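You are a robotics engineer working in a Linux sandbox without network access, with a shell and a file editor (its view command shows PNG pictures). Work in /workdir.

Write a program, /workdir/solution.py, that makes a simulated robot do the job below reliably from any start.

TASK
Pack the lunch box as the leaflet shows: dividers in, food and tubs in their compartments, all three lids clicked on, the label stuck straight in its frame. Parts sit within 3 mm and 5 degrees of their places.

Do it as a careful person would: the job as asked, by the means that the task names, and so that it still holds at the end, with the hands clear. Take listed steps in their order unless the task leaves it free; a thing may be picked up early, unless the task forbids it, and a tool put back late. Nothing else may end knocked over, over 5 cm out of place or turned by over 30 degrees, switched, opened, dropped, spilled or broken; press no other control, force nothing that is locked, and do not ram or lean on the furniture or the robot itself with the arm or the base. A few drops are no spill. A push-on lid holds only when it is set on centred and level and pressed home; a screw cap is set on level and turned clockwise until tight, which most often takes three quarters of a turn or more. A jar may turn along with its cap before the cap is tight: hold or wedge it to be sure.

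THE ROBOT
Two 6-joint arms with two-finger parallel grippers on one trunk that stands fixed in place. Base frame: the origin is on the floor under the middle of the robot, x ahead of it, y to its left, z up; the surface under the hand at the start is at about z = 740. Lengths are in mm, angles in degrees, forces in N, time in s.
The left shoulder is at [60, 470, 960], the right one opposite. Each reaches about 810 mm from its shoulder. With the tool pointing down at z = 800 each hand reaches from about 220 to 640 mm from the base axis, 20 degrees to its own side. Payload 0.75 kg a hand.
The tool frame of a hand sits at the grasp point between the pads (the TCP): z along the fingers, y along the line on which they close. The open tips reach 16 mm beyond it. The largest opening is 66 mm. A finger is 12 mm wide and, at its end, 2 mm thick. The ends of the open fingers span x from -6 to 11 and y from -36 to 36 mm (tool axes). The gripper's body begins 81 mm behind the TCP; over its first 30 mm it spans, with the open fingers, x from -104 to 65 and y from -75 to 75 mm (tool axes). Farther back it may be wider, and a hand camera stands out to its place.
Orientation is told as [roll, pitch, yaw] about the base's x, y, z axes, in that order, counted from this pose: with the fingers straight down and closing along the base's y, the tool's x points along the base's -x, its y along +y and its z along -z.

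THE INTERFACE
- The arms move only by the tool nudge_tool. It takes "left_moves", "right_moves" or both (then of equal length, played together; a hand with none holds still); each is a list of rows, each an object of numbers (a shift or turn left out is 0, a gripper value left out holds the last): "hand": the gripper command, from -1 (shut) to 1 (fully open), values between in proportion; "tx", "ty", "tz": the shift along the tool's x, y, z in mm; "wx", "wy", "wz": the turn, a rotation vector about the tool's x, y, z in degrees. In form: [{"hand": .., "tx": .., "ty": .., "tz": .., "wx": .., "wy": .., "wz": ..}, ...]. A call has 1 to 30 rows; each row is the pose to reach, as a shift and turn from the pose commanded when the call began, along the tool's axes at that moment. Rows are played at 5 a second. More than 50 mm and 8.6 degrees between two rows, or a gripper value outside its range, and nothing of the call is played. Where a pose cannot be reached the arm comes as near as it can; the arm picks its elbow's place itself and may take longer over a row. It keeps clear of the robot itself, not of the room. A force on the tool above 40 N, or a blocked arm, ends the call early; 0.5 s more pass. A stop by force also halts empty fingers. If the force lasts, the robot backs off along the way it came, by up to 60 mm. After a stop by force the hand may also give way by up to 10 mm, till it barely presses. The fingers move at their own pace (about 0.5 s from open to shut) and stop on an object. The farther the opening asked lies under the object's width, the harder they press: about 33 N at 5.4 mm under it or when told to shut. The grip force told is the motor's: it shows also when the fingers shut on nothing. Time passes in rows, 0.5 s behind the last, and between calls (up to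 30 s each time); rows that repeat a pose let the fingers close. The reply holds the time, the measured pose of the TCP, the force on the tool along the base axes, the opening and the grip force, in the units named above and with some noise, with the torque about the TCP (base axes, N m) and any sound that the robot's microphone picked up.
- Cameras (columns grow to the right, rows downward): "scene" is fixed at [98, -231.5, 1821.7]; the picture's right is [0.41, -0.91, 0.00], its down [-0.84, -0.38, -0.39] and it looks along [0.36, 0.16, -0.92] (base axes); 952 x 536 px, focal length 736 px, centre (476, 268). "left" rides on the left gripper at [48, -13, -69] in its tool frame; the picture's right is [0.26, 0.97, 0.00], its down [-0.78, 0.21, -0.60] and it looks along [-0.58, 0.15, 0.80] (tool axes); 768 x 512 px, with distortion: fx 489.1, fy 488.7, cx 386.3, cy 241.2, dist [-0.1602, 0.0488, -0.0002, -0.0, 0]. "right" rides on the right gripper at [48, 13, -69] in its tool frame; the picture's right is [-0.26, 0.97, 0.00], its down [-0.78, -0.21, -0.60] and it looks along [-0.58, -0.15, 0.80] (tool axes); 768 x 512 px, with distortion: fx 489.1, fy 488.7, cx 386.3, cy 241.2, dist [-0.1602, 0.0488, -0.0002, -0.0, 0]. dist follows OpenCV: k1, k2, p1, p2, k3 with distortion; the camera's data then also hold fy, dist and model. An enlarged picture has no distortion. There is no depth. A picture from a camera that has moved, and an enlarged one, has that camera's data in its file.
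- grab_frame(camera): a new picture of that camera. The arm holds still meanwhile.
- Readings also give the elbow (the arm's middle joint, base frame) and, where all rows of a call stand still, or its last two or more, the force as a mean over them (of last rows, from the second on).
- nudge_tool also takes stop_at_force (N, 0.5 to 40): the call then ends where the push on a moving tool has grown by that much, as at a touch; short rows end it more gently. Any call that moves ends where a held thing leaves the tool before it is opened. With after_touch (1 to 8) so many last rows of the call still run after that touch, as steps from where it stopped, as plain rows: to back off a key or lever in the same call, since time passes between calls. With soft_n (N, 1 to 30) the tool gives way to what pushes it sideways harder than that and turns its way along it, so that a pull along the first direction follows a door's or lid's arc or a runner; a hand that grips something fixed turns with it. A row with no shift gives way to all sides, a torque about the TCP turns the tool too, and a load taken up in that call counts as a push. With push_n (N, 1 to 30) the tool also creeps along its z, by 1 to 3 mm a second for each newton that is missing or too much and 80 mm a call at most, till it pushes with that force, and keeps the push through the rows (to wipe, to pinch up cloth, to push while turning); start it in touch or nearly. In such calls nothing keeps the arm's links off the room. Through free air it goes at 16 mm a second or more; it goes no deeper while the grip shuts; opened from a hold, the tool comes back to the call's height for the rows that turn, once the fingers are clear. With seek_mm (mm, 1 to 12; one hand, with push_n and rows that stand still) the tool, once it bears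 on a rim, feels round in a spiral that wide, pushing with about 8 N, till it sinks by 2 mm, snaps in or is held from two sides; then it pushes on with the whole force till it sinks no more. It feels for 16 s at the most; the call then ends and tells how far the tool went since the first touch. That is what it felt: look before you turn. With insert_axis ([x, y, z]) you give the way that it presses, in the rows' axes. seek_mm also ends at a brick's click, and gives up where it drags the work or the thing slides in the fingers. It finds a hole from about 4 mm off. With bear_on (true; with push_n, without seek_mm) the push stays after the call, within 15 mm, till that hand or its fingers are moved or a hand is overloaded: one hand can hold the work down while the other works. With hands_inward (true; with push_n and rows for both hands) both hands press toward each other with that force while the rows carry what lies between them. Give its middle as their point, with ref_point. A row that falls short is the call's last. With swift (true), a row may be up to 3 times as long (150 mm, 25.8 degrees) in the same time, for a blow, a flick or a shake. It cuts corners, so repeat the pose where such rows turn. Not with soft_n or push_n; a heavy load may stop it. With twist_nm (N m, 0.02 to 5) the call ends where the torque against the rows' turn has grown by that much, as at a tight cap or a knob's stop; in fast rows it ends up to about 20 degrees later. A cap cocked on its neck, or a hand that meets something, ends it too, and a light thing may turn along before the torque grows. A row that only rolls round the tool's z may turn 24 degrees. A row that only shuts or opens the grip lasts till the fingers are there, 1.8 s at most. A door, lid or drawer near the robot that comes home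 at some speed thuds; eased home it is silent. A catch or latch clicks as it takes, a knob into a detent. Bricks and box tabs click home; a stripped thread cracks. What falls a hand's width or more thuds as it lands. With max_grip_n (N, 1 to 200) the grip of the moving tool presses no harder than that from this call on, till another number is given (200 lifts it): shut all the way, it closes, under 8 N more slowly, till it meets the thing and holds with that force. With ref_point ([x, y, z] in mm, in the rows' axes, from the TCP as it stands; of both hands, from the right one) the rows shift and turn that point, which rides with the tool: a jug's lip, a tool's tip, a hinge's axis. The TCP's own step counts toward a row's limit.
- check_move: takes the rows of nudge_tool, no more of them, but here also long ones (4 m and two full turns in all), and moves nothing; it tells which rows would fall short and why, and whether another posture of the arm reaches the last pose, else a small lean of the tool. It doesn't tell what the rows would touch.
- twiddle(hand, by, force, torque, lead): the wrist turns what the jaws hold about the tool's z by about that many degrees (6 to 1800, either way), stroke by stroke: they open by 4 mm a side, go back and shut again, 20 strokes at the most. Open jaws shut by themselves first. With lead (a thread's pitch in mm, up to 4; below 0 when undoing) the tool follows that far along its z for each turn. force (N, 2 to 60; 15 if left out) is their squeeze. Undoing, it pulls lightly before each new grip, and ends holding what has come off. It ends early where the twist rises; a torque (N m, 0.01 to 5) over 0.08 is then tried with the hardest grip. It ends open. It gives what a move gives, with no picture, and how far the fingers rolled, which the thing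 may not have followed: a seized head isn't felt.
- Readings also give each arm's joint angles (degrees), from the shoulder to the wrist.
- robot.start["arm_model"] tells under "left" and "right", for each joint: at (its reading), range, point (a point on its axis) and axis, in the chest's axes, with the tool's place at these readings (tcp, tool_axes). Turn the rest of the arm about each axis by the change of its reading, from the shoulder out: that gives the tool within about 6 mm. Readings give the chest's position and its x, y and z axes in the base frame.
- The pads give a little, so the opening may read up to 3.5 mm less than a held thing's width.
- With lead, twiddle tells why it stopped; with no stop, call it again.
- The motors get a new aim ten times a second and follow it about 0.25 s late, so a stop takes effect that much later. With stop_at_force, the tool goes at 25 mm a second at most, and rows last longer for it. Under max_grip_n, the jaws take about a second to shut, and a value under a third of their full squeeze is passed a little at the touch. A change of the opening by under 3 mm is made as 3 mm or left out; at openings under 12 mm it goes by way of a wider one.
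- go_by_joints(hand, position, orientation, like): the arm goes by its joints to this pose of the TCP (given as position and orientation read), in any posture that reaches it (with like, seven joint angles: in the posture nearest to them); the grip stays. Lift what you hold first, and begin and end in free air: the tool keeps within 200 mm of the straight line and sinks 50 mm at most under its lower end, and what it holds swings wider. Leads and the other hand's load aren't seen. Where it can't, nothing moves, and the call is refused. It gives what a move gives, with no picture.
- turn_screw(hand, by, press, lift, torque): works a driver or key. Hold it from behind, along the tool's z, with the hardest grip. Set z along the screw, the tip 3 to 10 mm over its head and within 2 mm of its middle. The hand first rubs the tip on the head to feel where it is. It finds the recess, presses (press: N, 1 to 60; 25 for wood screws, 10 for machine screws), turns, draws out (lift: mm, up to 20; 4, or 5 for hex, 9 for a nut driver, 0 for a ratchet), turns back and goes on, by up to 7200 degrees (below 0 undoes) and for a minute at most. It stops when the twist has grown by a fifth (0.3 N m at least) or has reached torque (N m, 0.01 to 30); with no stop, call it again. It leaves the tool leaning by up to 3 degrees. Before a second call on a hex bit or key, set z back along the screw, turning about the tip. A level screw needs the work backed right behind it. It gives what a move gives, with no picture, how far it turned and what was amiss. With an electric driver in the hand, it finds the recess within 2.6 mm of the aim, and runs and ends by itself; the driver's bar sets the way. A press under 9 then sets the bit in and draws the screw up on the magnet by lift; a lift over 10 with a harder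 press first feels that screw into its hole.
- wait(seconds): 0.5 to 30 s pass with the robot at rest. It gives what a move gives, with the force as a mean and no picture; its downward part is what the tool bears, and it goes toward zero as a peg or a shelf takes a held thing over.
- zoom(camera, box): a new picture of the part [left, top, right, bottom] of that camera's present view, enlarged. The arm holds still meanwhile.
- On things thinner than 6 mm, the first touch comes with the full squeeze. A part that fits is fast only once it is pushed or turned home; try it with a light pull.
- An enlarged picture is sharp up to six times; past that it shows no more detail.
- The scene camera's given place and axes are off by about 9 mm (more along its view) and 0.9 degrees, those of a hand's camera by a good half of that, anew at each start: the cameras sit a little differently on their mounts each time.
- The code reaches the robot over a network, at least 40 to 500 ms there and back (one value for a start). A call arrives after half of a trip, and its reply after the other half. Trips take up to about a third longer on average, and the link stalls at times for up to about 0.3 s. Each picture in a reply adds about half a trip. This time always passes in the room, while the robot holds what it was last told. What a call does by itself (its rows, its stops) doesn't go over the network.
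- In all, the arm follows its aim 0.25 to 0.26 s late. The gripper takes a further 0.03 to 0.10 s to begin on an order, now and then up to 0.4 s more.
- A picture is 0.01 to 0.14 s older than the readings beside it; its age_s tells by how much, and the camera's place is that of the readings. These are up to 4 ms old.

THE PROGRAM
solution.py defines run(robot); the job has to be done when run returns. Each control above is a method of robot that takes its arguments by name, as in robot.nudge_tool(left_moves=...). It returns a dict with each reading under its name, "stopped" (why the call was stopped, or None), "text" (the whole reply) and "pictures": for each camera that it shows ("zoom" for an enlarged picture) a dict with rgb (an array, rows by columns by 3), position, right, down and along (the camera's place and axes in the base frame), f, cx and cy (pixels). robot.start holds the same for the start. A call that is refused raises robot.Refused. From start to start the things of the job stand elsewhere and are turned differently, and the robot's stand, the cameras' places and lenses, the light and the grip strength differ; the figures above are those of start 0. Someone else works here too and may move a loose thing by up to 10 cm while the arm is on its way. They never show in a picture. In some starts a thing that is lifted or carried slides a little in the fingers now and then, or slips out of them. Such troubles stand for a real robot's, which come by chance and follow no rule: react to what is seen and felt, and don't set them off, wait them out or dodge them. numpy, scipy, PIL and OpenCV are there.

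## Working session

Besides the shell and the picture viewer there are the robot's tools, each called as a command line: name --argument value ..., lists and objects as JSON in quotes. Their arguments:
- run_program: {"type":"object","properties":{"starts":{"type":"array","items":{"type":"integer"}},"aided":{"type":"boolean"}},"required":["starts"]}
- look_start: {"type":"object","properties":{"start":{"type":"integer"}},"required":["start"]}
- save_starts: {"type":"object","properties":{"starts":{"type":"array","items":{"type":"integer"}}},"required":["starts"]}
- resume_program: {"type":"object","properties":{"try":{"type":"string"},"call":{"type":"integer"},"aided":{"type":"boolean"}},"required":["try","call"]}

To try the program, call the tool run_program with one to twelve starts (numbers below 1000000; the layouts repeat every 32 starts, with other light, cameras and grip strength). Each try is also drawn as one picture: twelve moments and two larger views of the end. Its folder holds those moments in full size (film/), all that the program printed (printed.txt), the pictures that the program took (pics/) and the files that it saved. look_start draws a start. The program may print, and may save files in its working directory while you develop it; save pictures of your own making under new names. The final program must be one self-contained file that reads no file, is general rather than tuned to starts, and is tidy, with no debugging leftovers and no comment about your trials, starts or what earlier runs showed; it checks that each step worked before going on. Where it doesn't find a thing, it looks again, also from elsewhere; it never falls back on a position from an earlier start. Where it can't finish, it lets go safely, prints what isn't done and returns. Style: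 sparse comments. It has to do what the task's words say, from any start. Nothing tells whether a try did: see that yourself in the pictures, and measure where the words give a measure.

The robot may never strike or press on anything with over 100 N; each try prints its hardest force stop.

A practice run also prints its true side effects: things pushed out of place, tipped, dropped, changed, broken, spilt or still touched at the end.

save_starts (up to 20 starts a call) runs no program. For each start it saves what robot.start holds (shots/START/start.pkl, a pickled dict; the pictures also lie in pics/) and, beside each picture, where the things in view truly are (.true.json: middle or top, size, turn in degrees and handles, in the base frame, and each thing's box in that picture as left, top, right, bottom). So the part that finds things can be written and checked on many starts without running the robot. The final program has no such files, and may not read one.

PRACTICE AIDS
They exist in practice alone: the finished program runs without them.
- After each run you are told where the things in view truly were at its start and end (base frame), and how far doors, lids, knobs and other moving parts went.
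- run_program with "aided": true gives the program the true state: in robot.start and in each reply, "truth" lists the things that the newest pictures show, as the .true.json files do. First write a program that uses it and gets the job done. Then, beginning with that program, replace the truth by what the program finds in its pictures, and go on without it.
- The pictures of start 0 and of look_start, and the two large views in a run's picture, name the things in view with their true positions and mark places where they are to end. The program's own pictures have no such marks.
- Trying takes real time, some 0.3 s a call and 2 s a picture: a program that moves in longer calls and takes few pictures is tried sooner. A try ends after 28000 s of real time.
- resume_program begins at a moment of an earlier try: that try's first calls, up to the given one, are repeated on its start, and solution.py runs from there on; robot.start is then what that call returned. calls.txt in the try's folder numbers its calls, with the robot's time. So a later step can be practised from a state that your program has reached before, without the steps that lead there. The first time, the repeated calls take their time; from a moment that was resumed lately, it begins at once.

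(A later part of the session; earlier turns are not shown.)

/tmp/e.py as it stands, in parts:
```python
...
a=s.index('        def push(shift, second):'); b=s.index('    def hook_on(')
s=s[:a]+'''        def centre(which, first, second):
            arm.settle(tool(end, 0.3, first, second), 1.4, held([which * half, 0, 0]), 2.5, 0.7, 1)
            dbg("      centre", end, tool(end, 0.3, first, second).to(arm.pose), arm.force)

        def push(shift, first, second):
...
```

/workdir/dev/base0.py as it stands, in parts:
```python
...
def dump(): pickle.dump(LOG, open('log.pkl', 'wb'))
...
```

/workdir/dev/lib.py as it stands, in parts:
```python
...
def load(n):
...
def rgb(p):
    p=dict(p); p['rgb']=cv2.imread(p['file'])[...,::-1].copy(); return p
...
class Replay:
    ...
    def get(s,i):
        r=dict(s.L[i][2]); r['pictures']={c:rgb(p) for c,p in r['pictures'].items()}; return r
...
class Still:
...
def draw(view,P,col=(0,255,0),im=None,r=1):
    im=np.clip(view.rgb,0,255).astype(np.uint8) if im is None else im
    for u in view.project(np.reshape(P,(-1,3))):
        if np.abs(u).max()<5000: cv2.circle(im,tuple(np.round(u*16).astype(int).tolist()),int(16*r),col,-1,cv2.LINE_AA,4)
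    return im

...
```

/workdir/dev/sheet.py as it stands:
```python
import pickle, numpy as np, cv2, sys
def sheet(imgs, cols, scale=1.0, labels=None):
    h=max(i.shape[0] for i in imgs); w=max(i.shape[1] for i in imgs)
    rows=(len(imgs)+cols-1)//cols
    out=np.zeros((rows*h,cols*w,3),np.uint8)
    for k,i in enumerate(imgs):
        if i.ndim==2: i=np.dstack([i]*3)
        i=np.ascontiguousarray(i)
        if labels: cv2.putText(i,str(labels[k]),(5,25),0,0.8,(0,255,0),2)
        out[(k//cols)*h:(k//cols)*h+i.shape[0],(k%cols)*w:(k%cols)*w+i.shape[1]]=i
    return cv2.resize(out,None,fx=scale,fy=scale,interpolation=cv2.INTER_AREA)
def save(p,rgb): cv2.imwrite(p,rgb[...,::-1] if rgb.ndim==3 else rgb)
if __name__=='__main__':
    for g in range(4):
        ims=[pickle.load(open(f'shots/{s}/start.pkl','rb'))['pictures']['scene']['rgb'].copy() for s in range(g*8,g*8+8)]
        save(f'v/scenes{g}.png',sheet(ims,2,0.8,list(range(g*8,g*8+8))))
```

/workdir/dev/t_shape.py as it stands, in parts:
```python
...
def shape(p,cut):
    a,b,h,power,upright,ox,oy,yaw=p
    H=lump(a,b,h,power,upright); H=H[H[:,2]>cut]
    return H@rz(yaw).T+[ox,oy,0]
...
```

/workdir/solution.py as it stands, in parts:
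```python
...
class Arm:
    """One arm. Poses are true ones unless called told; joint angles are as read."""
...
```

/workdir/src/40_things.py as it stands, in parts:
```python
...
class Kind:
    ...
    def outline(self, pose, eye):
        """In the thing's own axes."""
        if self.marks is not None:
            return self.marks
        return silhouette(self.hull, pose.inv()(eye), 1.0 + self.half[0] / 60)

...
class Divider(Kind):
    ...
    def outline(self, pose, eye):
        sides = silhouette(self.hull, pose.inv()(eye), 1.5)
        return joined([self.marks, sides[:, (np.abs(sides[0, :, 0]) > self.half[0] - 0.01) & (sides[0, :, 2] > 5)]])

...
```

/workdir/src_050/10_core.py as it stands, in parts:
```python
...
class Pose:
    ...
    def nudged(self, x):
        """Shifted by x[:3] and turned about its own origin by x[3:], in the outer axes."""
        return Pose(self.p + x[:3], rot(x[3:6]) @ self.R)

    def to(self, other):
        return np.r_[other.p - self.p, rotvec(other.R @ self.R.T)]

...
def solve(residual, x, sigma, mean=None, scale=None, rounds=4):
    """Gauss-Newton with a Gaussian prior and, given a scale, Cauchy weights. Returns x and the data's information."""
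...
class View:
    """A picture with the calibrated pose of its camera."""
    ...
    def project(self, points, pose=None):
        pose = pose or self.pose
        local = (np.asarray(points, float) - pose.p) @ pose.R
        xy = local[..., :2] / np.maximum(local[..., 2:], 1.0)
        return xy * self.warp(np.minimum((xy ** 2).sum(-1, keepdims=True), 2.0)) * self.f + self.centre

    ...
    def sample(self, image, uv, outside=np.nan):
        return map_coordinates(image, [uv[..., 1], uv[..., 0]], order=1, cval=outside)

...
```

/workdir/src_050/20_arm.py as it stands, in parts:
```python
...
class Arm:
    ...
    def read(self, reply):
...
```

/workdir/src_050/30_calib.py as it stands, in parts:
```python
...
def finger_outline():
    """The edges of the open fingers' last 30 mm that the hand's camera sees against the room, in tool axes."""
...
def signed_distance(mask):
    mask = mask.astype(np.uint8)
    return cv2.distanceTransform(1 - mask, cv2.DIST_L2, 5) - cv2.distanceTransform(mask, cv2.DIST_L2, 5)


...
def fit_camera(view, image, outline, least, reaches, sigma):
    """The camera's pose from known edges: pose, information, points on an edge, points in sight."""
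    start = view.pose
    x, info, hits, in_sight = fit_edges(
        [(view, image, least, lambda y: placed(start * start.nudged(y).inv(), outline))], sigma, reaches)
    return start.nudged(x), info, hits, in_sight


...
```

```bash
cd /workdir && cat src/60_cell.py
```

```text
# ---------------------------------------------------------------- seeing and moving

# Where to look first: the middle and half size of a part of the table, counted from the box.
ZONES = [((235, 0), (115, 250), (LONG, SHORT)), ((-40, 365), (150, 195), (CROQUETTE, RIB, BITE, ROLL)),
         ((195, 210), (225, 135), (SAUCE, RADISH, TUB_LID)), ((215, 445), (205, 125), (SAUCE, RADISH, TUB_LID)),
         ((85, -295), (200, 120), (LABEL, BIG_LID))]
CARRY = TABLE + 64
FLOORS = {LONG: 6.0, SHORT: 6.0, CROQUETTE: FLOOR, RIB: FLOOR, BITE: FLOOR, ROLL: FLOOR, LABEL: 75.5}


class Cell:
    """The robot with its calibrated cameras, and what it knows of the things."""

    def __init__(self, robot, things):
        self.robot, self.things = robot, things
        self.right, self.left = self.arms = [Arm(robot, "right"), Arm(robot, "left")]
        self.scene_pose = told_pose(robot.start["pictures"]["scene"])
        self.scene_white = np.ones(3)
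        self.wide = self.home = self.tray = None
        self.box = Thing(LUNCH_BOX)
        self.fixtures, self.leaflet = [], []

    def of_kind(self, *kinds):
        return [thing for thing in self.things if thing.kind in kinds]

    def solids(self, *without):
        solids = self.fixtures + [PLATFORM]
        if self.box.kind is CLOSED_BOX:
            solids += [solid_of(CLOSED_BOX, self.box.pose)]
            solids += [Solid(self.box.pose * Pose([x, 0, CLOSED_BOX.height]), 7, 38, 16) for x in HANDLES]
        elif self.box.pose:
            solids += walls(self.box.pose, *BOX, 3)
        if self.tray:
            solids += walls(self.tray, *TRAY, 5)
        return solids + [solid_of(thing.kind, thing.pose) for thing in self.things if thing.pose and thing not in without]

    def route(self, arm, start, end, points, load):
        """A way by the joints that keeps these points of the tool clear of everything."""
        solids = self.solids(load) + [Solid(standing(0, 0, 0), 2000, 2000, TABLE)]
        if self.box.pose:
            solids.append(solid_of(LUNCH_BOX, self.box.pose))
        needed = clearance([arm.forward(start), arm.forward(end)], points, solids, 22.0).min() - 2
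        for lift in (0, 1.5, 3, 5, 8, 12, 18, 26):
            path = arm.arc(start, end, lift)
            between = [(p + q) / 2 for p, q in zip([start] + path, path)]
            if clearance([arm.forward(q) for q in path + between], points, solids).min() >= needed:
                break
        return path

    def aloft(self, arm, q, points, level):
        """The posture above q in which these points of the tool clear a level, drawn in as far as that takes."""
        pose = arm.forward(q)
        rise = level - pose(points)[:, 2].min()
        if rise < 3:
            return q
        inward = unit((arm.shoulder - pose.p) * [1, 1, 0])
        for back in range(0, 200, 3):
            high = arm.joints(pose.up(rise).shifted(inward * back), q, 2, 1)
            if high is not None:
                return high
        raise Failed("the %s hand can't rise" % arm.side)

    def upright(self, arm, start, via, end):
        """A straight way between two postures, by way of a third if that lies off it."""
        a, b, c = (arm.forward(q) for q in (start, via, end))
        if norm(np.cross(b.p - a.p, unit(c.p - a.p))) < 1:
            return arm.line(c, 95, start)
        return arm.line(b, 95, start) + arm.line(c, 95, via)

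    def travel(self, arm, goal, load=None, held=None, gap=None, level=CARRY):
        """Rises, goes by the joints and comes down on a pose or posture; held is the load's pose in tool axes."""
        end = arm.joints(goal, None, 1, 1) if isinstance(goal, Pose) else goal
        if end is None:
            raise OutOfReach(arm)
        points = hand_points(round(max(arm.gap, arm.width, gap or 0)))
        if load:
            points = np.vstack([points, held(surface(load.kind))])
        (clear, first), (ready, last) = ((self.aloft(arm, q, points, CARRY), self.aloft(arm, q, points, level))
                                         for q in (arm.q, end))
        rise, way = self.upright(arm, arm.q, clear, first), self.route(arm, first, last, points, load)
        far = [q for q in way if norm(arm.forward(q).p - arm.forward(last).p) > 110]
        done = True
        # Rows are relative, so a long way ends well off its aim unless its last part starts from new readings.
        if len(far) > 4 and goal is not end:
            done = arm.track(rise + self.route(arm, first, far[-1], points, load), gap)
            dbg("      way", arm.forward(far[-1]).to(arm.pose))
            rise, way = [], self.route(arm, arm.q, last, points, load)
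        descent = self.upright(arm, last, ready, end) if last is not end else []
        if not (done and arm.track(rise + way + descent, gap)) or norm(arm.pose.p - arm.forward(end).p) > 30:
            raise Mishap("the %s hand was stopped on its way" % arm.side)
        dbg("      came", arm.forward(end).to(arm.pose)) if goal is not end else 0

    def park(self, arm, posture=READY):
        arm.offset = arm.calibrated
        for _ in range(3):
            if np.abs(arm.q - posture).max() < 4:
                return
            try:
                self.travel(arm, posture, level=CARRY + 15)
            except Mishap as mishap:
                dbg("   mishap", mishap)
                continue

    def masked(self, view, own=None):
        for arm in self.arms:
            for part in arm_parts(arm, arm.q)[:4 if arm is own else None]:
                view.hide(part, 5 if own else 4 * view.pixels_per_mm(part[0]))
        if not own:
            dark = cv2.morphologyEx(np.uint8(view.rgb.max(2) < 0.62 * view.brightness), cv2.MORPH_CLOSE, np.ones((11, 11)))
            view.hidden &= cv2.dilate(dark, np.ones((7, 7))) > 0
        return view

    def covering(self, arm, q):
        """The share of the big lid's frame that the arm would hide from the scene camera."""
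        frame, covered = self.wide.project(self.box.pose.up(55)(BIG_LID.marks[0, ::12]), self.scene_pose), set()
        for part in arm_parts(arm, q):
            hull = cv2.convexHull(np.float32(self.wide.project(part, self.scene_pose)))
            covered |= {k for k, uv in enumerate(frame) if cv2.pointPolygonTest(hull, tuple(uv), False) > 0}
        return len(covered) / len(frame)

    def scene(self, centre=None, half=None):
        """The scene camera's view, enlarged round a place if one is given."""
        if centre is not None:
            a, b = np.broadcast_to(half, 2)
            uv = self.wide.project(block((-a, a), (-b, b), (0, 60)) + np.r_[centre[:2], TABLE], self.scene_pose)
            uv = np.clip(uv, 0, self.wide.size)
            if np.ptp(uv, axis=0).min() > 20:
                reply = self.robot.zoom(camera="scene", box=[int(v) for v in np.r_[uv.min(0), uv.max(0)]])
                view = View(reply["pictures"]["zoom"], self.scene_pose, self.scene_white)
                return self.masked(view)
        self.wide = View(self.robot.grab_frame(camera="scene")["pictures"]["scene"], self.scene_pose, self.scene_white)
        return self.masked(self.wide)

    def glance(self, arm):
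        picture = arm.picture()
        return self.masked(View(picture, arm.pose * arm.mount, arm.white), arm)

    def trimmed_glance(self, arm, *covers):
        """A glance, after which the arm's offsets suit its present posture by what it sees of the rim and the dividers."""
        view = self.glance(arm)
        blocked, start = view.hidden.copy(), view.pose
        for points in covers:
            view.hide(points, 10)
        red, grey = (cv2.GaussianBlur(image, (0, 0), 1.0) for image in
                     (vividness(view.rgb, 1, view.brightness) / 0.3, view.grey / (0.08 * view.brightness)))
        marks = [(grey, rim_outline(self.box.pose, start.p))]
        for thing in self.things:
            if thing.slotted:
                edges = silhouette(thing.kind.hull, thing.pose.inv()(start.p), 3.0)
                marks.append((red, placed(thing.pose, edges[:, edges[0, :, 2] > 30])))
            elif thing.box:
                view.hide(thing.pose(thing.kind.hull), 8)
        parts = [(view, image, 0.25, lambda y, outline=outline: placed(start * (arm.forward(arm.q + y) * arm.mount).inv(), outline))
                 for image, outline in marks]
        sigma = np.array([0.12, 0.1, 0.12, 0.25, 0.25, 0.25])
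        x, _, hits, in_sight = fit_edges(parts, sigma, (20, 10, 5, 3), slack=2.0)
        dbg("   trim", arm.pose.to(arm.forward(arm.q + x)), hits, in_sight)
        if hits > max(25, 0.25 * in_sight) and norm(x / sigma) < 7:
            arm.offset = arm.offset + x
        view.pose, view.hidden = arm.pose * arm.mount, blocked
        return view

    def scene_on_box(self, box):
        """Where the scene camera is if the box stands as given, or None."""
        close = self.scene(box.p, 160).ridges(5, box.p, 0.15)
        rim, sigma = placed(box, RIM_LINE), [9, 9, 16, 0.5, 0.5, 0.7]
        close.pose = best_shifts(close, close.grey, rim, 48, 3.0)[0]
        pose, _, hits, in_sight = fit_camera(close, close.grey, rim, 0.01, (12, 6, 3, 2, 2), sigma)
        dbg("   scene", self.scene_pose.to(pose), hits, in_sight)
        return pose if hits > 0.8 * max(in_sight, 200) else None

    def calibrate(self):
        for arm in self.arms:
            self.park(arm, ASIDE)
        for _ in range(4):
            box = find_box(self.scene())
            before = box and self.scene_on_box(box)
            if not before:
                continue
            self.scene_white = table_tint(self.wide, box)
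            self.box.put(box)
            calibration, agreed = Calibration(self.arms, box), True
            for arm in self.arms:
                agreed = calibration.run(arm) and agreed
                self.park(arm, ASIDE)
            dbg("calibration", calibration.x, np.linalg.norm(calibration.errors(calibration.x), axis=1), calibration.apply(calibration.x), [a.play for a in self.arms])
            after = self.scene_on_box(box)
            rim = box(RIM[0])
            if agreed and after and np.abs((before.inv()(rim) - after.inv()(rim))[:, :2]).max() < 1.5:
                self.box.put(calibration.box)
                self.home = calibration.box.p
                self.scene_pose = calibration.box * box.inv() * after
                return
        raise Failed("the cameras couldn't be calibrated on the box")

    def taken(self, kind, pose, by):
        """Whether another thing is known to stand there."""
        others = [thing for thing in self.things
                  if thing.pose and thing is not by and not thing.slotted and abs(thing.pose.p[2] - pose.p[2]) < 15]
        return any(Solid(thing.pose, *thing.kind.half, 100, thing.kind.corner).distance(pose.p + 20 * UP)
                   < max(10, kind.half[1] / 3) for thing in others)

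    def sight(self, view, thing, candidates):
        """The first of a search's candidates that is free and fits the thing's outline, or None."""
        for score, pose in candidates[:8]:
            pose = score > 0.22 and not self.taken(thing.look, pose, thing) and thing.look.traced(view, pose)
            if pose:
                return pose
        return None

    def resight(self, view, thing, reach, turn):
        """Corrects the pose of a thing that stands about where it did. Returns whether it is seen."""
        pose = self.sight(view, thing, search(view, thing.look, thing.pose.p, reach, thing.pose.p[2], thing.pose.yaw, turn, True))
        if pose:
            thing.put(Pose(pose.p, thing.pose.R) if thing.kind.round or not turn else pose, thing.box)
        return bool(pose)

    def resight_box(self, view, reach, turn, enough=0.78):
        """The same for the box, which is known by thin bright lines and more likely than not stands where it did."""
        kind, before = self.box.kind, self.box.pose
        view = view.ridges(5, before.p, 0.15 * (kind is LUNCH_BOX))
        guesses = [before] + [pose for _, pose in search(view, kind, before.p, reach, TABLE, before.yaw, turn)[:3]]
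        fits = [fit_pose(kind, guess, [view], reach=2.5) for guess in guesses]
        pose, fitting, visible = max(fits, key=lambda fit: fit[1] * (fit[2] > 0.2) - norm(fit[0].p - before.p) / (20 * reach))
        dbg("      sight box", pose.p, "%.1f score 1 fit %.2f vis %.2f" % (pose.yaw, fitting, visible), truth_of("cream"))
        if fitting > 0.78 and visible > 0.2:
            self.box.put(standing(*pose.p[:2], TABLE, pose.yaw))
        return fitting > enough and visible > 0.2

    def box_view(self):
        return self.scene(self.box.pose.p, 105 + 35 * np.abs(self.box.pose.R[:2, 0]))

    def track_box(self):
        """A close view of the box; finds it anew if it has been moved."""
        for attempt in range(4):
            view = self.box_view()
            if self.resight_box(view, 12, 4):
                return view
            for arm in self.arms * (attempt == 1):
                self.park(arm, ASIDE)
            self.resight_box(self.scene(self.box.pose.p, 260), 130, 50)
        raise Failed("the box isn't to be found")

    def floor_at(self, p):
        for pose, half in ((self.box.pose, BOX), (self.tray, TRAY)):
            if pose and (np.abs(pose.inv()(p))[:2] < half[:2]).all():
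                return TABLE + FLOOR
        return TABLE

    def seek(self, view, thing, centre, half):
        """Looks for a lost thing in a view. Returns whether it is found."""
        kind, yaw = thing.kind, thing.last.yaw if thing.last else -90
        floor = TABLE + FLOORS.get(kind, 0.0) * (kind in (LONG, SHORT, LABEL))
        if kind is BIG_LID and norm(centre[:2] - self.box.pose.p[:2]) < 130:
            floor = TABLE + BOX[2] - 2.5
        pose = self.sight(view, thing, search(view, kind, centre, half, floor, yaw))
        if not pose:
            return False
        sight = pose(UP * kind.level) - view.pose.p
        pose = pose.shifted(sight * (max(floor, self.floor_at(pose.p)) - floor) / sight[2])
        inside = (np.abs(self.box.pose.inv()(pose.p))[:2] < BOX[:2]).all()
        thing.put(pose, self.box if inside else None)
        return True

    def find(self, thing):
        """Looks round where a thing was last seen and where its kind is laid out, then with the arms elsewhere."""
        areas = [(thing.last.p, np.array([130, 130]))] if thing.last else []
        areas += [(self.home[:2] + shift, np.add(half, 60)) for shift, half, kinds in ZONES if thing.kind in kinds]
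        for posture in (READY, ASIDE):
            for arm in self.arms:
                self.park(arm, posture)
            for centre, half in areas:
                if self.seek(self.scene(centre, half + thing.kind.half[0]), thing, centre, half):
                    return
        raise Failed("the %s isn't to be found" % thing.kind.name)

    def update(self, thing):
        """Makes sure of where a loose thing and its neighbours stand."""
        centre = thing.pose.p
        view = self.scene(centre, 130)
        for other in self.things:
            if other.pose and not other.box and norm((other.pose.p - centre)[:2]) < 110:
                if view.shows(other.pose(other.kind.hull)).mean() > 0.9 and not self.resight(view, other, 6, 4):
                    other.lose()
        for other in self.things:
            if not other.pose:
                self.find(other)

    def survey(self):
        for shift, half, kinds in ZONES:
            centre, half = self.home[:2] + shift, np.array(half, float)
            view = self.scene(centre, half + 25)
            for kind in kinds:
                missing = [thing for thing in self.of_kind(kind) if not thing.pose]
                candidates = missing and search(view, kind, centre, half, TABLE + FLOORS.get(kind, 0.0), -90,
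                                                30 if isinstance(kind, Divider) else 90)
                for thing in missing:
                    thing.put(self.sight(view, thing, candidates))
        self.furnish()

    def furnish(self):
        """Places the tray, the rack, the leaflet and the dispenser by the things that they hold."""
        food = [thing.pose.p[:2] for thing in self.of_kind(CROQUETTE, RIB, BITE, ROLL) if thing.pose]
        if len(food) > 4:
            centre, size, angle = cv2.minAreaRect(np.float32(food))
            self.tray = standing(*centre, TABLE, angle + 90 * (size[0] < size[1]))
        dividers = [thing.pose for thing in self.of_kind(LONG, SHORT) if thing.pose]
        if dividers:
            middle = np.mean([pose.p for pose in dividers], 0)
            self.fixtures.append(Solid(standing(*middle[:2], TABLE, dividers[0].yaw), 72, 50, 17))
            back = max(pose.p[0] for pose in dividers) + 60
            self.leaflet = [Solid(Pose([back, middle[1], TABLE], ry(15)) * Pose([50, 0, 0]), 50, 270, 320)]
        label = self.of_kind(LABEL)[0]
        if label.pose:
            if label.pose.R[0, 1] < 0:
                label.put(label.pose * Pose(R=rz(180)))
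            self.fixtures.append(Solid(label.pose * Pose([0, 53, TABLE - label.pose.p[2]]), 59, 55, 75))


def surface(kind):
    """Points on a thing's surface."""
    if len(kind.hull) > 8:
        return kind.hull[::2]
    return block(*(np.linspace(-h, h, int(h / 8) + 2) for h in kind.half), (0, kind.height))
```

```bash
cd /workdir && cat dev/lib.py dev/x_common.py dev/x_all.py dev/wrap.py dev/see.py; ls runs/054_start40 runs/054_start40/pics; cat runs/054_start40/printed.txt | head -40
```

```text
import sys, glob, pickle, os, json
sys.path.insert(0,'/workdir/dev')
exec(''.join(open(f).read() for f in sorted(glob.glob('/workdir/src/*.py'))), globals())
from sheet import sheet, save
np.set_printoptions(precision=2, suppress=True, linewidth=200)
def start(s): return pickle.load(open(f'/workdir/shots/{s}/start.pkl','rb'))
def truth(s):
    seen={}
    for c in ('scene','left','right'):
        for t in json.load(open(f'/workdir/shots/{s}/pics/000_{c}.true.json'))['things']: seen[(t['name'],tuple(t['centre']))]=t
    return list(seen.values())
def rundir(n):
    return sorted(glob.glob(f'/workdir/runs/{int(n):03d}_*'))[0] if str(n).isdigit() else sorted(glob.glob(f'/workdir/runs/{n}*'))[0]
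def load(n):
    d=rundir(n); f=open(d+'/log.pkl','rb'); L=[]
    while True:
        try: L.append(pickle.load(f))
        except EOFError: break
    files=sorted(glob.glob(d+'/pics/*.png'),key=lambda s:int(os.path.basename(s).split('_')[0])); by={}
    for x in files: by.setdefault(x.split('_')[-1][:-4],[]).append(x)
    for name,kw,r in L:
        for c,p in r['pictures'].items(): p['file']=by[c].pop(0)
    return L
def rgb(p):
    p=dict(p); p['rgb']=cv2.imread(p['file'])[...,::-1].copy(); return p
class Done(BaseException): pass
class Replay:
    class Refused(Exception): pass
    def __init__(s,n):
        s.L=load(n); s.n=0; s.start=s.get(0)
    def get(s,i):
        r=dict(s.L[i][2]); r['pictures']={c:rgb(p) for c,p in r['pictures'].items()}; return r
    def __getattr__(s,name):
        def call(**kw):
            s.n+=1
            if s.n>=len(s.L) or s.L[s.n][0]!=name: raise Done(f'diverged at {s.n} {name}')
            return s.get(s.n)
        return call
class Still:
    def __init__(s,st): s.start=st
def draw(view,P,col=(0,255,0),im=None,r=1):
    im=np.clip(view.rgb,0,255).astype(np.uint8) if im is None else im
    for u in view.project(np.reshape(P,(-1,3))):
        if np.abs(u).max()<5000: cv2.circle(im,tuple(np.round(u*16).astype(int).tolist()),int(16*r),col,-1,cv2.LINE_AA,4)
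    return im

def true_scene(s):
    st=start(s); p=st['pictures']['scene']; v=View(p,told_pose(p))
    ts=[t for t in json.load(open(f'/workdir/shots/{s}/pics/000_scene.true.json'))['things'] if 'box' in t and max(t['size'])<75]
    X=np.array([t['centre'] for t in ts]); uv=np.array([[(t['box'][0]+t['box'][2])/2,(t['box'][1]+t['box'][3])/2] for t in ts])
    x=solve(lambda y:(v.project(X,v.pose.nudged(y))-uv).ravel()/0.6,np.zeros(6),[9,9,12,1,1,1],scale=2.0,rounds=8)[0]
    return v.pose.nudged(x)

def dbg(*a): print(*a)
def checkpoint(s): pass
def truth_of(*a): return ''
def pic(n,call):
    f=glob.glob(rundir(n)+'/pics/%03d_*.png'%call)[0]; p=json.load(open(f[:-3]+'json')) if os.path.exists(f[:-3]+'json') else {}
    return f
def views(n):
    L=load(n); f=open(rundir(n)+'/views.pkl','rb'); out={}; src=open(rundir(n)+'/solution.py').read()
    first=int(src.split('\n_CALL=')[1].split()[0]) if '\n_CALL=' in src else 0
    class Lazy(dict):
        def __getitem__(s,k):
            c,p,R,h,w=dict.__getitem__(s,k); r=L[c-first][2]; v=View(rgb(list(r['pictures'].values())[0]),Pose(p,R),w)
            v.hidden=np.unpackbits(h)[:v.hidden.size].reshape(v.hidden.shape).astype(bool); v.truth=r.get('truth'); v.name=list(r['pictures'])[0]+str(L[c-first][1].get('camera')); return v
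    out=Lazy()
    while True:
        try: e=pickle.load(f); out[e[0]]=e
        except EOFError: return out
def state(n,call,robot=None):
    class U(pickle.Unpickler):
        def persistent_load(s,i): return robot if i in('robot','reply') else globals()[i[2:]] if i[0]=='g' else np.zeros(eval(i[2:]),np.uint8)
    return U(open(rundir(n)+'/cp_%d.pkl'%call,'rb')).load()
def overlay(v,items=(),dim=True):
    im=np.clip(v.rgb,0,255).astype(np.uint8)
    if dim: im[cv2.morphologyEx(v.hidden.view(np.uint8),cv2.MORPH_GRADIENT,np.ones((2,2)))>0]=(0,120,255)
    for k,P in items: draw(v,P(k.outline(P,v.pose.p)[0]),im=im,r=0.8)
    return im
def edgeview(v,k,P,mm=3,crop=None,scale=1):
    """outline (green) and found edges (red)"""
    sc=v.pixels_per_mm(P.p); img=cv2.GaussianBlur(k.image(v.rgb,v.brightness),(0,0),max(0.5,0.2*k.rough*sc))
    o=placed(P,k.outline(P,v.pose.p)); ok,uv,nrm,vis=v.edges(img,o,max(2,round(mm*sc)),0.3/max(1,0.25*k.rough*sc))
    pu=v.project(o[0]); lo=np.maximum(pu.min(0)-20,0).astype(int); hi=np.minimum(pu.max(0)+20,v.size).astype(int)
    im=overlay(v)[lo[1]:hi[1],lo[0]:hi[0]]; scale=crop/max(im.shape[:2]) if crop else scale
    im=cv2.resize(im,None,fx=scale,fy=scale,interpolation=cv2.INTER_CUBIC)
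    for pts,col in ((pu,(0,255,0)),(uv[ok],(0,0,255))):
        for u in pts: cv2.circle(im,tuple(np.round(((u-lo+0.5)*scale-0.5)*16).astype(int).tolist()),20,col,-1,cv2.LINE_AA,4)
    return im
def before(n,call):
    cps=sorted(int(f.split('_')[-1][:-4]) for f in glob.glob(rundir(n)+'/cp_*.pkl')); return max(c for c in cps if c<=call)


def boot(robot):
    c = restored()
    if c:
        for a in c.arms:
            a.read(robot.start)
            if not hasattr(a, 'calibrated'): a.calibrated = a.offset
        for t in c.things + [c.box]:
            t.tries = 0
            for k, v in vars(Thing(LUNCH_BOX)).items():
                if not hasattr(t, k): setattr(t, k, v)
    else:
        c = Job(robot, leaflet()); c.calibrate(); dbg('box', c.box.pose.p, c.box.pose.yaw, truth_of('cream lunch'), [a.white for a in c.arms], c.scene_white)
        c.survey()
        for t in c.things:
            if not t.pose: dbg(t.kind.name, 'MISSING')
        for a in c.arms: c.park(a)
    return c


def run(robot):
    c = boot(robot)
    try:
        contents = [t for t in c.things if t.kind not in (TUB_LID, BIG_LID, LABEL)]
        if c.box.kind is LUNCH_BOX:
            c.pack(contents)
            for tub in c.of_kind(RADISH, SAUCE): c.cap(tub, contents)
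            c.make_room(contents); c.close()
        c.stick()
        print('DONE')
    except (Failed, robot.Refused) as reason:
        print('FAILED', reason); _tb.print_exc(file=_sys.stdout); c.let_go()


import pickle as _pickle, sys as _sys, traceback as _tb, time as _time, io as _io, base64 as _b64, zlib as _zlib
np.set_printoptions(precision=2, suppress=True, linewidth=220)
_R = [None]
def dbg(*a):
    print('[%d]' % getattr(_R[0], 'n', 0), *a)
def truth_of(word, near=None):
    ts = [t for t in (getattr(_R[0], 'truth', None) or []) if word in t['name']]
    if near is not None: ts = sorted(ts, key=lambda t: norm(np.array(t['centre'][:2]) - near[:2]))[:1]
    return [(t['centre'], t['yaw'], t['tilt']) for t in ts]
class _P(_pickle.Pickler):
    def persistent_id(s, o):
        if o is _R[0]: return 'robot'
        if isinstance(o, (type, Kind)):
            for k, v in list(globals().items()):
                if v is o and not k.startswith('_'): return 'g:' + k
        if isinstance(o, np.ndarray) and o.size > 20000: return 'z:' + repr(o.shape)
        if isinstance(o, dict) and 'pictures' in o: return 'reply'
class _U(_pickle.Unpickler):
    def persistent_load(s, i):
        return _R[0] if i == 'robot' else _R[0].start if i == 'reply' else globals()[i[2:]] if i[0] == 'g' else np.zeros(eval(i[2:]), np.uint8)
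def checkpoint(state):
    with open('cp_%d.pkl' % _R[0].n, 'wb') as f: _P(f).dump(state)
    print('== checkpoint', _R[0].n, 't', getattr(_R[0], 't', 0))
def restored():
    s = globals().get('_STATE')
    if s: _R[0].n = _CALL
    return s and _U(_io.BytesIO(_zlib.decompress(_b64.b64decode(s)))).load()
class _Log:
    def __init__(s, robot):
        s._r = robot; s.start = robot.start; s.Refused = robot.Refused; s.n = 0; s.truth = robot.start.get('truth'); s.t = 0
        s._f = open('log.pkl', 'wb'); s._put('start', {}, robot.start)
    def _put(s, name, kw, r):
        r = dict(r); r['pictures'] = {c: {k: v for k, v in p.items() if k != 'rgb'} for c, p in r.get('pictures', {}).items()}
        _pickle.dump((name, kw, r), s._f); s._f.flush()
    def __getattr__(s, name):
        def call(**kw):
            try: r = getattr(s._r, name)(**kw)
            except s.Refused as e: print('   <refused>', name, e, kw if name[0] == 'g' else ''); raise
            s._put(name, kw, r); s.n += 1; s.t = r.get('time_s', s.t)
            if r.get('pictures') and 'truth' in r: s.truth = r['truth']
            if r.get('stopped') or r.get('heard') or 'out of reach' in r['text']:
                print('   <call %d t=%s>' % (s.n, r.get('time_s')), r.get('stopped'), [l for l in r['text'].split('\n') if 'heard' in l or 'out of reach' in l])
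            return r
        return call
_glance, _scene = Cell.glance, Cell.scene
def _keep(v):
    with open('views.pkl', 'ab') as f: _pickle.dump((_R[0].n, v.pose.p, v.pose.R, np.packbits(v.hidden), v.white), f)
    return v
Cell.glance = lambda s, *a: _keep(_glance(s, *a))
Cell.scene = lambda s, *a: _keep(_scene(s, *a))
_run = run
def run(robot):
    out = _sys.stdout; _sys.stdout = open('dev.txt', 'w', buffering=1); t0 = _time.time()
    try:
        _R[0] = _Log(robot); _run(_R[0])
    except Exception:
        _tb.print_exc(file=_sys.stdout); print(_tb.format_exc()[-300:], file=out)
    finally:
        print('real %.0f s, cpu %.0f s, sim %s' % (_time.time() - t0, _time.process_time(), _R[0].t)); _sys.stdout = out
def true_seat(thing):
    b = truth_of('cream lunch'); word = {'rice roll': 'roll', 'tub lid': 'round tub', 'closed tub': ' tub lid'}.get(thing.kind.name, thing.kind.name); t = truth_of(word, thing.pose.p)
    if not b or not t: return ''
    box = standing(*b[0][0][:2], TABLE, b[0][1] + round(wrap(thing.box.pose.yaw - b[0][1]) / 180) * 180)
    box = standing(*box.p, box.yaw + 0.5 * np.clip(wrap(thing.box.pose.yaw - box.yaw), -0.5, 0.5))
    return 'true', (box.inv()(t[0][0]) - thing.place.p - UP * thing.kind.height / 2).round(1), round(wrap(t[0][1] - box.yaw - thing.place.yaw, 180)), t[0][2]
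Solid.bevel = 0.0
exec(open('/workdir/dev/lib.py').read())
# see.py run scale cols call...
V=views(sys.argv[1]); calls=[int(a) for a in sys.argv[4:]] or list(V)
print(list(V))
save('v/a.png',sheet([overlay(V[k]) for k in calls],int(sys.argv[3]),float(sys.argv[2]),calls))
runs/054_start40:
calls.txt
dev.txt
film
film.png
log.pkl
pics
printed.txt
solution.py
views.pkl

runs/054_start40/pics:
000_left.json
000_left.png
000_right.json
000_right.png
000_scene.json
000_scene.png
005_scene.json
005_scene.png
006_zoom.json
006_zoom.png
014_right.json
014_right.png
018_right.json
018_right.png
022_right.json
022_right.png
025_right.json
025_right.png
029_right.json
029_right.png
032_right.json
032_right.png
036_right.json
036_right.png
048_left.json
048_left.png
051_left.json
051_left.png
055_left.json
055_left.png
059_left.json
059_left.png
062_left.json
062_left.png
066_left.json
066_left.png
069_left.json
069_left.png
arm, [picture for _, picture in shots])
    ~~~~~~~~~~~~~~~~^^^^^^^^^^^^^^^^^^^^^^^^^^^^^^^^^^^^^^^^
  File "solution.py", line 711, in see_fingers
    raise Failed("the %s hand's camera doesn't make out the fingers" % arm.side)
<run_path>.Failed: the left hand's camera doesn't make out the fingers
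```

```bash
cd /workdir && cat > t_fing.py <<'E'
exec(open('/workdir/dev/lib.py').read())
fs=sorted(glob.glob('runs/054_start40/pics/0[4-6]*_left.png'))
ims=[cv2.imread(f)[...,::-1] for f in fs]
level=np.max([i.max(2) for i in ims],0)
print(np.percentile(level,[5,20,50,80,95]))
save('v/a.png',sheet(ims+[np.dstack([level]*3)],3,0.6))
E
python3 t_fing.py
```

```text
[ 44.  58. 202. 255. 255.]
```

View /workdir/v/a.png

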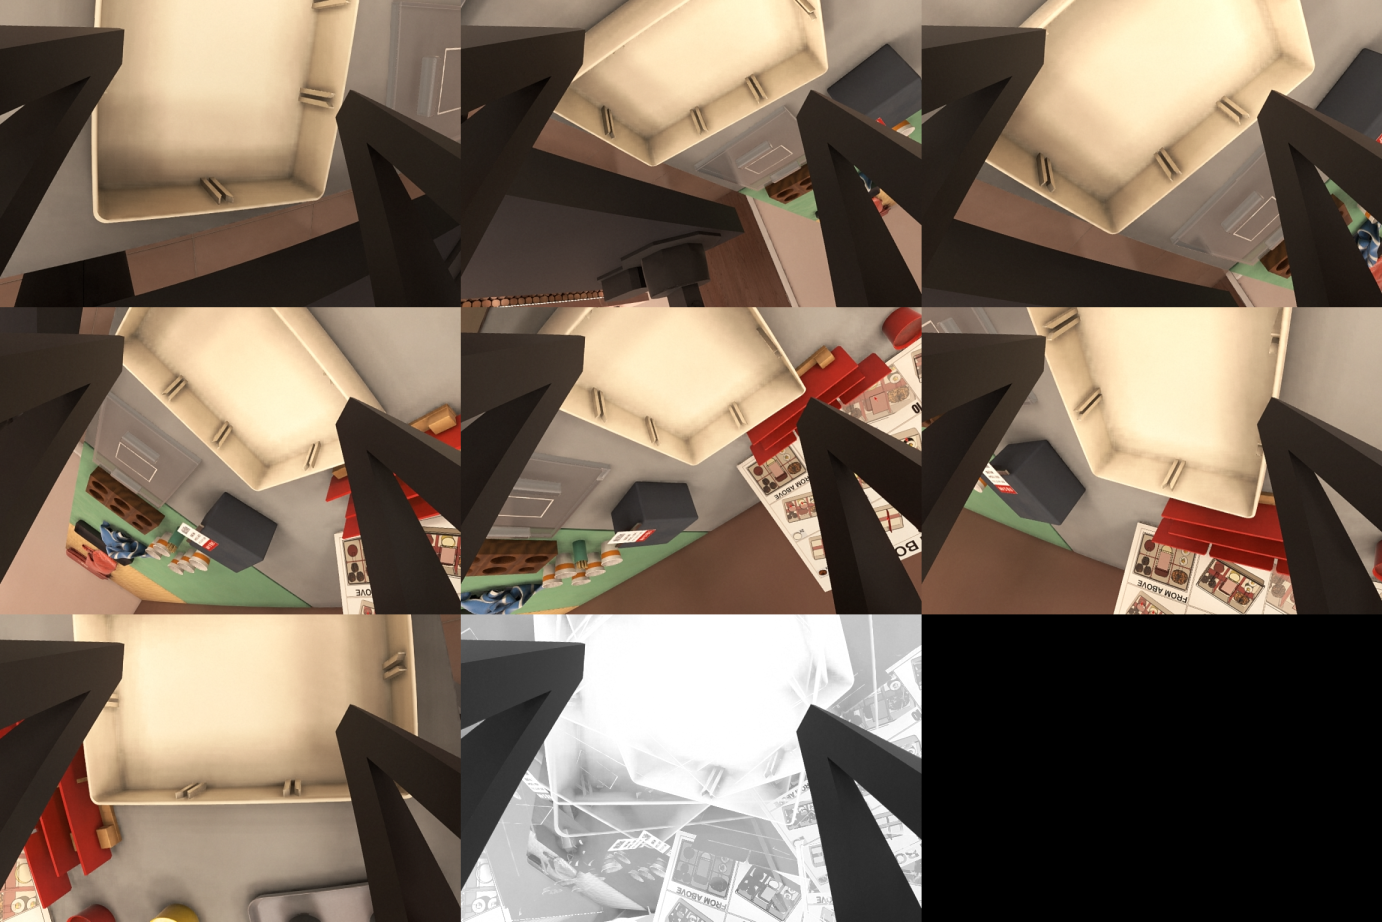

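```bash
cd /workdir && cat > t_fing2.py <<'E'
exec(open('/workdir/dev/lib.py').read())
import os
out=[]; seen=set()
for d in sorted(glob.glob('runs/0[3-5]*_start*'))[::-1]:
    s=d.split('start')[1]
    if s in seen or not os.path.exists(d+'/log.pkl') or not os.path.exists(d+'/solution.py') or '\n_CALL=' in open(d+'/solution.py').read(): continue
    try: L=load(os.path.basename(d))
    except Exception as e: print(d,e); continue
    ok=True; sets={}
    for side in ('right','left'):
        ps=[r['pictures'][side] for n,kw,r in L[1:110] if n=='grab_frame' and kw.get('camera')==side][:7]
        if len(ps)<7: ok=False; break
        sets[side]=ps
    if not ok: continue
    seen.add(s)
    st=dict(L[0][2])
    for side,ps in sets.items():
        arm=Arm(Still(st),side)
        lv=np.max([cv2.imread(p['file']).max(2) for p in ps],0)
        out.append((d,side,arm.told_mount.p,arm.told_mount.R,{k:v for k,v in ps[0].items()},lv))
pickle.dump(out,open('/tmp/fing.pkl','wb')); print(len(out))
for d,side,_,_,_,lv in out: print(d,side,np.percentile(lv,[5,15,22,28,33,40,50,80]))
E
python3 t_fing2.py
```

```text
74
runs/054_start41 right [ 42.  56. 146. 171. 183. 197. 215. 245.]
runs/054_start41 left [ 38.  49.  61. 165. 175. 187. 211. 246.]
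runs/054_start40 right [ 53.  62.  72. 164. 198. 219. 252. 255.]
runs/054_start40 left [ 44.  52.  66. 164. 175. 186. 202. 255.]
runs/054_start38 right [ 34.  41.  51. 141. 155. 162. 178. 216.]
runs/054_start38 left [ 35.  47.  60. 156. 173. 195. 215. 255.]
runs/054_start35 right [ 44.  59.  71. 161. 188. 207. 233. 255.]
runs/054_start35 left [ 36.  46.  60. 162. 178. 196. 216. 247.]
runs/054_start34 right [ 33.  42.  56. 139. 159. 170. 186. 233.]
runs/054_start34 left [ 30.  38.  52. 119. 155. 170. 183. 234.]
runs/054_start33 right [ 32.  40.  51. 112. 145. 160. 179. 224.]
runs/054_start33 left [ 30.  38.  52. 135. 160. 178. 197. 235.]
runs/053_start7 right [ 36.  47.  58. 136. 157. 178. 193. 244.]
runs/053_start7 left [ 40.  47.  69. 164. 178. 188. 208. 255.]
runs/053_start3 right [ 36.  46.  56. 152. 164. 179. 204. 239.]
runs/053_start3 left [ 37.  45.  61. 163. 182. 201. 226. 255.]
runs/053_start20 right [ 44.  51.  70. 167. 190. 210. 227. 243.]
runs/053_start20 left [ 41.  51.  64. 155. 171. 181. 207. 253.]
runs/053_start13 right [ 44.  54.  70. 168. 187. 201. 217. 253.]
runs/053_start13 left [ 37.  46.  68. 166. 176. 184. 202. 247.]
runs/051_start4 right [ 34.  41.  54.  74. 156. 176. 199. 235.]
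runs/051_start4 left [ 39.  49.  62. 168. 193. 211. 237. 255.]
runs/051_start30 right [ 37.  43.  58. 135. 145. 157. 180. 223.]
runs/051_start30 left [ 34.  39.  50. 126. 145. 157. 173. 222.]
runs/051_start27 right [ 38.  48.  55. 142. 160. 173. 199. 240.]
runs/051_start27 left [ 29.  37.  42. 119. 139. 154. 175. 226.]
runs/051_start25 right [ 46.  56.  66. 171. 186. 209. 231. 255.]
runs/051_start25 left [ 39.  50.  66. 173. 184. 197. 218. 254.]
runs/051_start24 right [ 25.  32.  42. 113. 128. 137. 153. 180.]
runs/051_start24 left [ 38.  45.  62. 164. 185. 200. 220. 255.]
runs/051_start22 right [ 38.  46.  58. 143. 159. 174. 193. 246.]
runs/051_start22 left [ 36.  44.  61. 148. 166. 182. 207. 249.]
runs/051_start21 right [ 40.  48.  61. 141. 165. 178. 196. 251.]
runs/051_start21 left [ 32.  40.  53. 128. 154. 167. 183. 244.]
runs/051_start18 right [ 40.  47.  59. 144. 161. 173. 193. 239.]
runs/051_start18 left [ 29.  38.  50. 137. 148. 157. 179. 228.]
runs/051_start10 right [ 39.  48.  65. 169. 183. 192. 208. 242.]
runs/051_start10 left [ 34.  43.  69. 158. 168. 177. 196. 215.]
runs/051_start0 right [ 45.  55.  64. 184. 192. 202. 223. 255.]
runs/051_start0 left [ 35.  43.  57. 157. 168. 173. 189. 232.]
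runs/050_start26 right [ 40.  48.  56. 120. 172. 188. 217. 252.]
runs/050_start26 left [ 30.  37.  48. 121. 143. 156. 182. 241.]
runs/050_start19 right [ 41.  50.  59. 161. 182. 193. 213. 241.]
runs/050_start19 left [ 37.  47.  65. 140. 155. 178. 196. 231.]
runs/047_start12 right [ 45.  51.  64. 172. 189. 202. 225. 255.]
runs/047_start12 left [ 33.  43.  60. 133. 154. 168. 189. 228.]
runs/045_start29 right [ 36.  43.  53. 146. 164. 175. 197. 226.]
runs/045_start29 left [ 37.  46.  61. 159. 176. 193. 221. 255.]
runs/045_start1 right [ 49.  57.  71. 164. 186. 206. 226. 255.]
runs/045_start1 left [ 45.  54.  70. 164. 189. 208. 229. 255.]
runs/043_start9 right [ 44.  53.  68. 171. 195. 212. 228. 255.]
runs/043_start9 left [ 38.  45.  64. 154. 168. 178. 200. 234.]
runs/043_start6 right [ 38.  46.  56. 152. 172. 184. 202. 243.]
runs/043_start6 left [ 33.  43.  57. 152. 163. 182. 206. 235.]
runs/043_start5 right [ 40.  49.  59. 153. 184. 198. 229. 255.]
runs/043_start5 left [ 30.  36.  50.  89. 111. 147. 166. 225.]
runs/043_start37 right [ 43.  49.  61. 143. 163. 179. 205. 254.]
runs/043_start37 left [ 33.  42.  55. 107. 146. 169. 181. 237.]
runs/043_start28 right [ 46.  54.  69. 191. 199. 217. 242. 255.]
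runs/043_start28 left [ 31.  37.  48. 119. 144. 155. 178. 229.]
runs/043_start23 right [ 40.  51.  73. 183. 191. 200. 216. 255.]
runs/043_start23 left [ 43.  51.  72. 186. 201. 217. 244. 255.]
runs/043_start17 right [ 46.  58.  73. 185. 199. 221. 233. 255.]
runs/043_start17 left [ 46.  58.  73. 177. 203. 221. 243. 255.]
runs/042_start8 right [ 50.  58.  64. 168. 178. 190. 215. 249.]
runs/042_start8 left [ 33.  39.  50. 122. 142. 149. 158. 218.]
runs/042_start46 right [ 30.  37.  46. 133. 144. 150. 162. 203.]
runs/042_start46 left [ 38.  46.  66. 129. 154. 172. 193. 254.]
runs/042_start2 right [ 47.  61.  75. 165. 209. 231. 243. 255.]
runs/042_start2 left [ 35.  47.  65. 162. 173. 192. 214. 249.]
runs/042_start16 right [ 40.  49.  64. 145. 181. 195. 212. 255.]
runs/042_start16 left [ 41.  51.  68. 176. 188. 200. 214. 255.]
runs/041_start31 right [ 26.  34.  41. 113. 121. 136. 158. 186.]
runs/041_start31 left [ 25.  35.  44. 113. 128. 137. 153. 204.]
```

```bash
cd /workdir && cat > t_fing3.py <<'E'
exec(open('/workdir/dev/lib.py').read())
out=pickle.load(open('/tmp/fing.pkl','rb'))
def fit(e,show=False):
    d,side,p,R,pic,lv=e
    mount=Pose(p,R); view=View(rgb(pic),mount); outline=finger_outline()
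    level=lv.astype(np.float32); cut=0.55*np.percentile(level,80)
    distance, sigma = signed_distance(cv2.blur(level, (3, 3)) < cut), [6, 6, 6, 0.7, 0.7, 0.7]
    x = np.zeros(6); xs=[]
    for scale in (40.0, 10.0, 3.0):
        x = solve(lambda y: view.sample(distance, view.project(outline[0], mount.nudged(y)), 0) / scale, x, sigma, scale=1.0, rounds=8)[0]; xs.append(x)
    view.pose = mount.nudged(x)
    pose, info, hits, vis = fit_camera(view, -np.minimum(level, 1.25 * cut), outline, 4, (5, 3, 2), sigma)
    print(d,side,hits,vis,outline.shape[1],mount.to(pose))
    if show:
        im=np.dstack([lv]*3).copy(); im[(level<cut)]//=np.array([1,2,2],np.uint8)
        view.pose=mount; draw(view,outline[0],(255,0,0),im,1.5); view.pose=pose; draw(view,outline[0],(0,255,0),im,1.5); return im
for e in out: fit(e)
save('v/a.png',sheet([fit(out[3],True),fit(out[5],True)],2,1.0))
E
python3 t_fing3.py
```

```text
runs/054_start41 right 67 68 70 [-4.23 -3.06 13.88 -0.18 -0.35  0.47]
runs/054_start41 left 70 70 70 [ 6.53  1.44 -2.23  0.26  0.03  0.17]
runs/054_start40 right 70 70 70 [  3.65   1.04 -11.18   0.09  -0.56   0.35]
runs/054_start40 left 19 69 70 [ 2.64 -6.38 17.13  0.16 -0.12  0.16]
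runs/054_start38 right 70 70 70 [-1.26 -1.42 -1.66  0.08 -0.06  0.14]
runs/054_start38 left 70 70 70 [ 3.96  0.5  -1.34 -0.13 -0.47  0.03]
runs/054_start35 right 70 70 70 [ 5.22  3.1  -7.38  0.13  0.07  0.07]
runs/054_start35 left 70 70 70 [ 4.93 -0.67  1.46 -0.22 -0.29 -0.13]
runs/054_start34 right 70 70 70 [ 0.16 -2.17 -6.43  0.16 -0.23 -0.04]
runs/054_start34 left 70 70 70 [  2.99   1.76 -11.97  -0.67   0.03  -0.65]
runs/054_start33 right 70 70 70 [ 0.97  1.02 -8.89 -0.82 -0.34 -0.18]
runs/054_start33 left 70 70 70 [ 6.33 -2.27 -8.33  0.32 -0.16  0.  ]
runs/053_start7 right 70 70 70 [ 5.47 -1.19 -1.87  0.41 -0.24  0.94]
runs/053_start7 left 70 70 70 [-0.99  6.86 -3.85 -0.47 -0.06  0.23]
runs/053_start3 right 70 70 70 [ 7.64 -1.64 -3.67 -0.41  0.19 -0.29]
runs/053_start3 left 70 70 70 [-2.19  3.33  4.53  0.16 -0.34 -0.39]
runs/053_start20 right 70 70 70 [-1.51 -2.34  0.64  0.21  0.4   0.96]
runs/053_start20 left 68 70 70 [ 4.37  5.12 -2.53  0.11 -0.18 -0.47]
runs/053_start13 right 70 70 70 [-0.93  1.27  6.83 -0.04  0.09 -0.12]
runs/053_start13 left 70 70 70 [-2.9   2.27  2.95 -0.18  0.18 -0.1 ]
runs/051_start4 right 70 70 70 [-2.58  6.06 -0.63 -0.68 -0.7   0.45]
runs/051_start4 left 70 70 70 [-0.42 -2.68  0.19  0.21  0.   -0.19]
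runs/051_start30 right 70 70 70 [-2.72  1.7   6.81  0.2  -0.23  0.45]
runs/051_start30 left 70 70 70 [ 4.22 -2.75 -0.89 -0.44  0.09 -0.18]
runs/051_start27 right 70 70 70 [-7.49  1.55  4.91  0.42 -0.25 -0.12]
runs/051_start27 left 70 70 70 [-5.46 -2.59  4.16 -0.4   0.08 -0.39]
runs/051_start25 right 70 70 70 [-0.65  1.22  1.35 -0.08  0.36  0.4 ]
runs/051_start25 left 70 70 70 [-2.59 -0.77  9.22 -0.38 -0.56  0.11]
runs/051_start24 right 70 70 70 [ 2.44  0.25  0.25  0.28 -0.94  0.2 ]
runs/051_start24 left 70 70 70 [ 5.46 -1.89 -2.97 -0.04  0.01  0.15]
runs/051_start22 right 70 70 70 [ 5.1   3.6  -2.94  0.27  0.    0.31]
runs/051_start22 left 70 70 70 [-1.46 -0.31  3.55 -0.46 -0.28  0.34]
runs/051_start21 right 70 70 70 [ 2.06 -0.31 -6.36 -0.05 -0.75  0.43]
runs/051_start21 left 70 70 70 [ 0.06  4.57 -6.45  0.05  0.02  0.4 ]
runs/051_start18 right 70 70 70 [-0.46  2.57 -3.67 -0.33 -0.   -0.12]
runs/051_start18 left 70 70 70 [-0.5  -1.13  3.88 -0.26 -0.23 -0.47]
runs/051_start10 right 70 70 70 [-0.21 -2.04 -3.56 -0.06  0.3   1.5 ]
runs/051_start10 left 68 68 70 [-6.46  7.17  7.1  -0.22 -0.64 -0.53]
runs/051_start0 right 70 70 70 [ 8.74  5.65 -3.   -0.17 -0.03 -0.05]
runs/051_start0 left 70 70 70 [ 0.    4.34  3.15 -0.06 -0.24  0.15]
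runs/050_start26 right 70 70 70 [-6.85  2.95 -0.7  -0.04  0.16  0.05]
runs/050_start26 left 70 70 70 [ 7.11 -2.06 -6.28 -0.01  0.44 -0.31]
runs/050_start19 right 70 70 70 [ 5.83 -1.98 -5.49  0.21 -0.4   0.34]
runs/050_start19 left 70 70 70 [-1.11  3.11  2.33 -0.29 -0.   -0.67]
runs/047_start12 right 70 70 70 [ 4.62 -0.57 -4.37  0.19  0.27 -0.58]
runs/047_start12 left 70 70 70 [-6.05 -0.72 11.19 -0.05 -0.21 -0.7 ]
runs/045_start29 right 70 70 70 [ 3.1   6.32 -0.73  0.48 -0.24  0.56]
runs/045_start29 left 70 70 70 [ 2.8  -1.08 -3.08 -0.26 -0.16 -0.01]
runs/045_start1 right 70 70 70 [-1.09  2.16  2.43 -0.84 -0.25  0.13]
runs/045_start1 left 70 70 70 [-1.77  1.85 -6.61  0.07 -0.06 -0.01]
runs/043_start9 right 69 70 70 [-6.25  2.12  1.94  0.19 -0.12 -0.26]
runs/043_start9 left 70 70 70 [ 2.63 -1.82 -1.8   0.16  0.17  0.31]
runs/043_start6 right 70 70 70 [  7.24   3.13 -10.44   0.56  -0.29   0.05]
runs/043_start6 left 70 70 70 [ 0.26  1.28  5.19  0.2  -0.4   0.04]
runs/043_start5 right 70 70 70 [ 0.68  2.89 -1.73 -0.19 -0.11  0.04]
runs/043_start5 left 70 70 70 [ 1.65 -4.89 -0.69 -0.53 -0.46  0.31]
runs/043_start37 right 70 70 70 [-3.46  4.79  0.26 -0.29  0.44  0.14]
runs/043_start37 left 70 70 70 [-2.96  1.02  5.74 -0.01 -0.51 -0.27]
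runs/043_start28 right 70 70 70 [ 3.44  0.59  1.21 -0.05  0.38  0.29]
runs/043_start28 left 70 70 70 [ 3.3  -1.66 -7.04 -0.05 -0.14 -0.19]
runs/043_start23 right 70 70 70 [ 1.15 -0.08  9.62  0.62  0.09  0.26]
runs/043_start23 left 70 70 70 [-6.31  0.56  2.86  0.11  0.21 -0.72]
runs/043_start17 right 70 70 70 [ 6.19 -1.75 -0.47 -0.21 -0.36  0.7 ]
runs/043_start17 left 70 70 70 [ 8.84 -2.08 -2.12 -0.02  0.12 -0.34]
runs/042_start8 right 70 70 70 [ 4.4  -3.82  2.51 -0.21  0.01  0.34]
runs/042_start8 left 70 70 70 [-1.13 -2.35  0.88  0.17 -0.16 -0.25]
runs/042_start46 right 70 70 70 [ 5.79 -0.45 -3.06 -0.15  0.02  0.13]
runs/042_start46 left 70 70 70 [-3.41  1.7   1.44 -0.65 -0.2  -0.43]
runs/042_start2 right 70 70 70 [ 4.03  6.65 -5.95 -0.41  0.09  0.08]
runs/042_start2 left 68 69 70 [-3.71 -5.28 13.65  0.03 -0.31 -0.86]
runs/042_start16 right 70 70 70 [-0.82  2.25 -2.77 -0.32 -0.63  0.2 ]
runs/042_start16 left 70 70 70 [ 1.03  0.26 -0.94  0.07 -1.01 -0.29]
runs/041_start31 right 70 70 70 [ 3.23  0.54  0.    0.1  -0.   -0.19]
runs/041_start31 left 70 70 70 [ 2.22 -1.85 -2.17  0.03 -0.05 -0.02]
runs/054_start40 left 19 69 70 [ 2.64 -6.38 17.13  0.16 -0.12  0.16]
runs/054_start38 left 70 70 70 [ 3.96  0.5  -1.34 -0.13 -0.47  0.03]
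```

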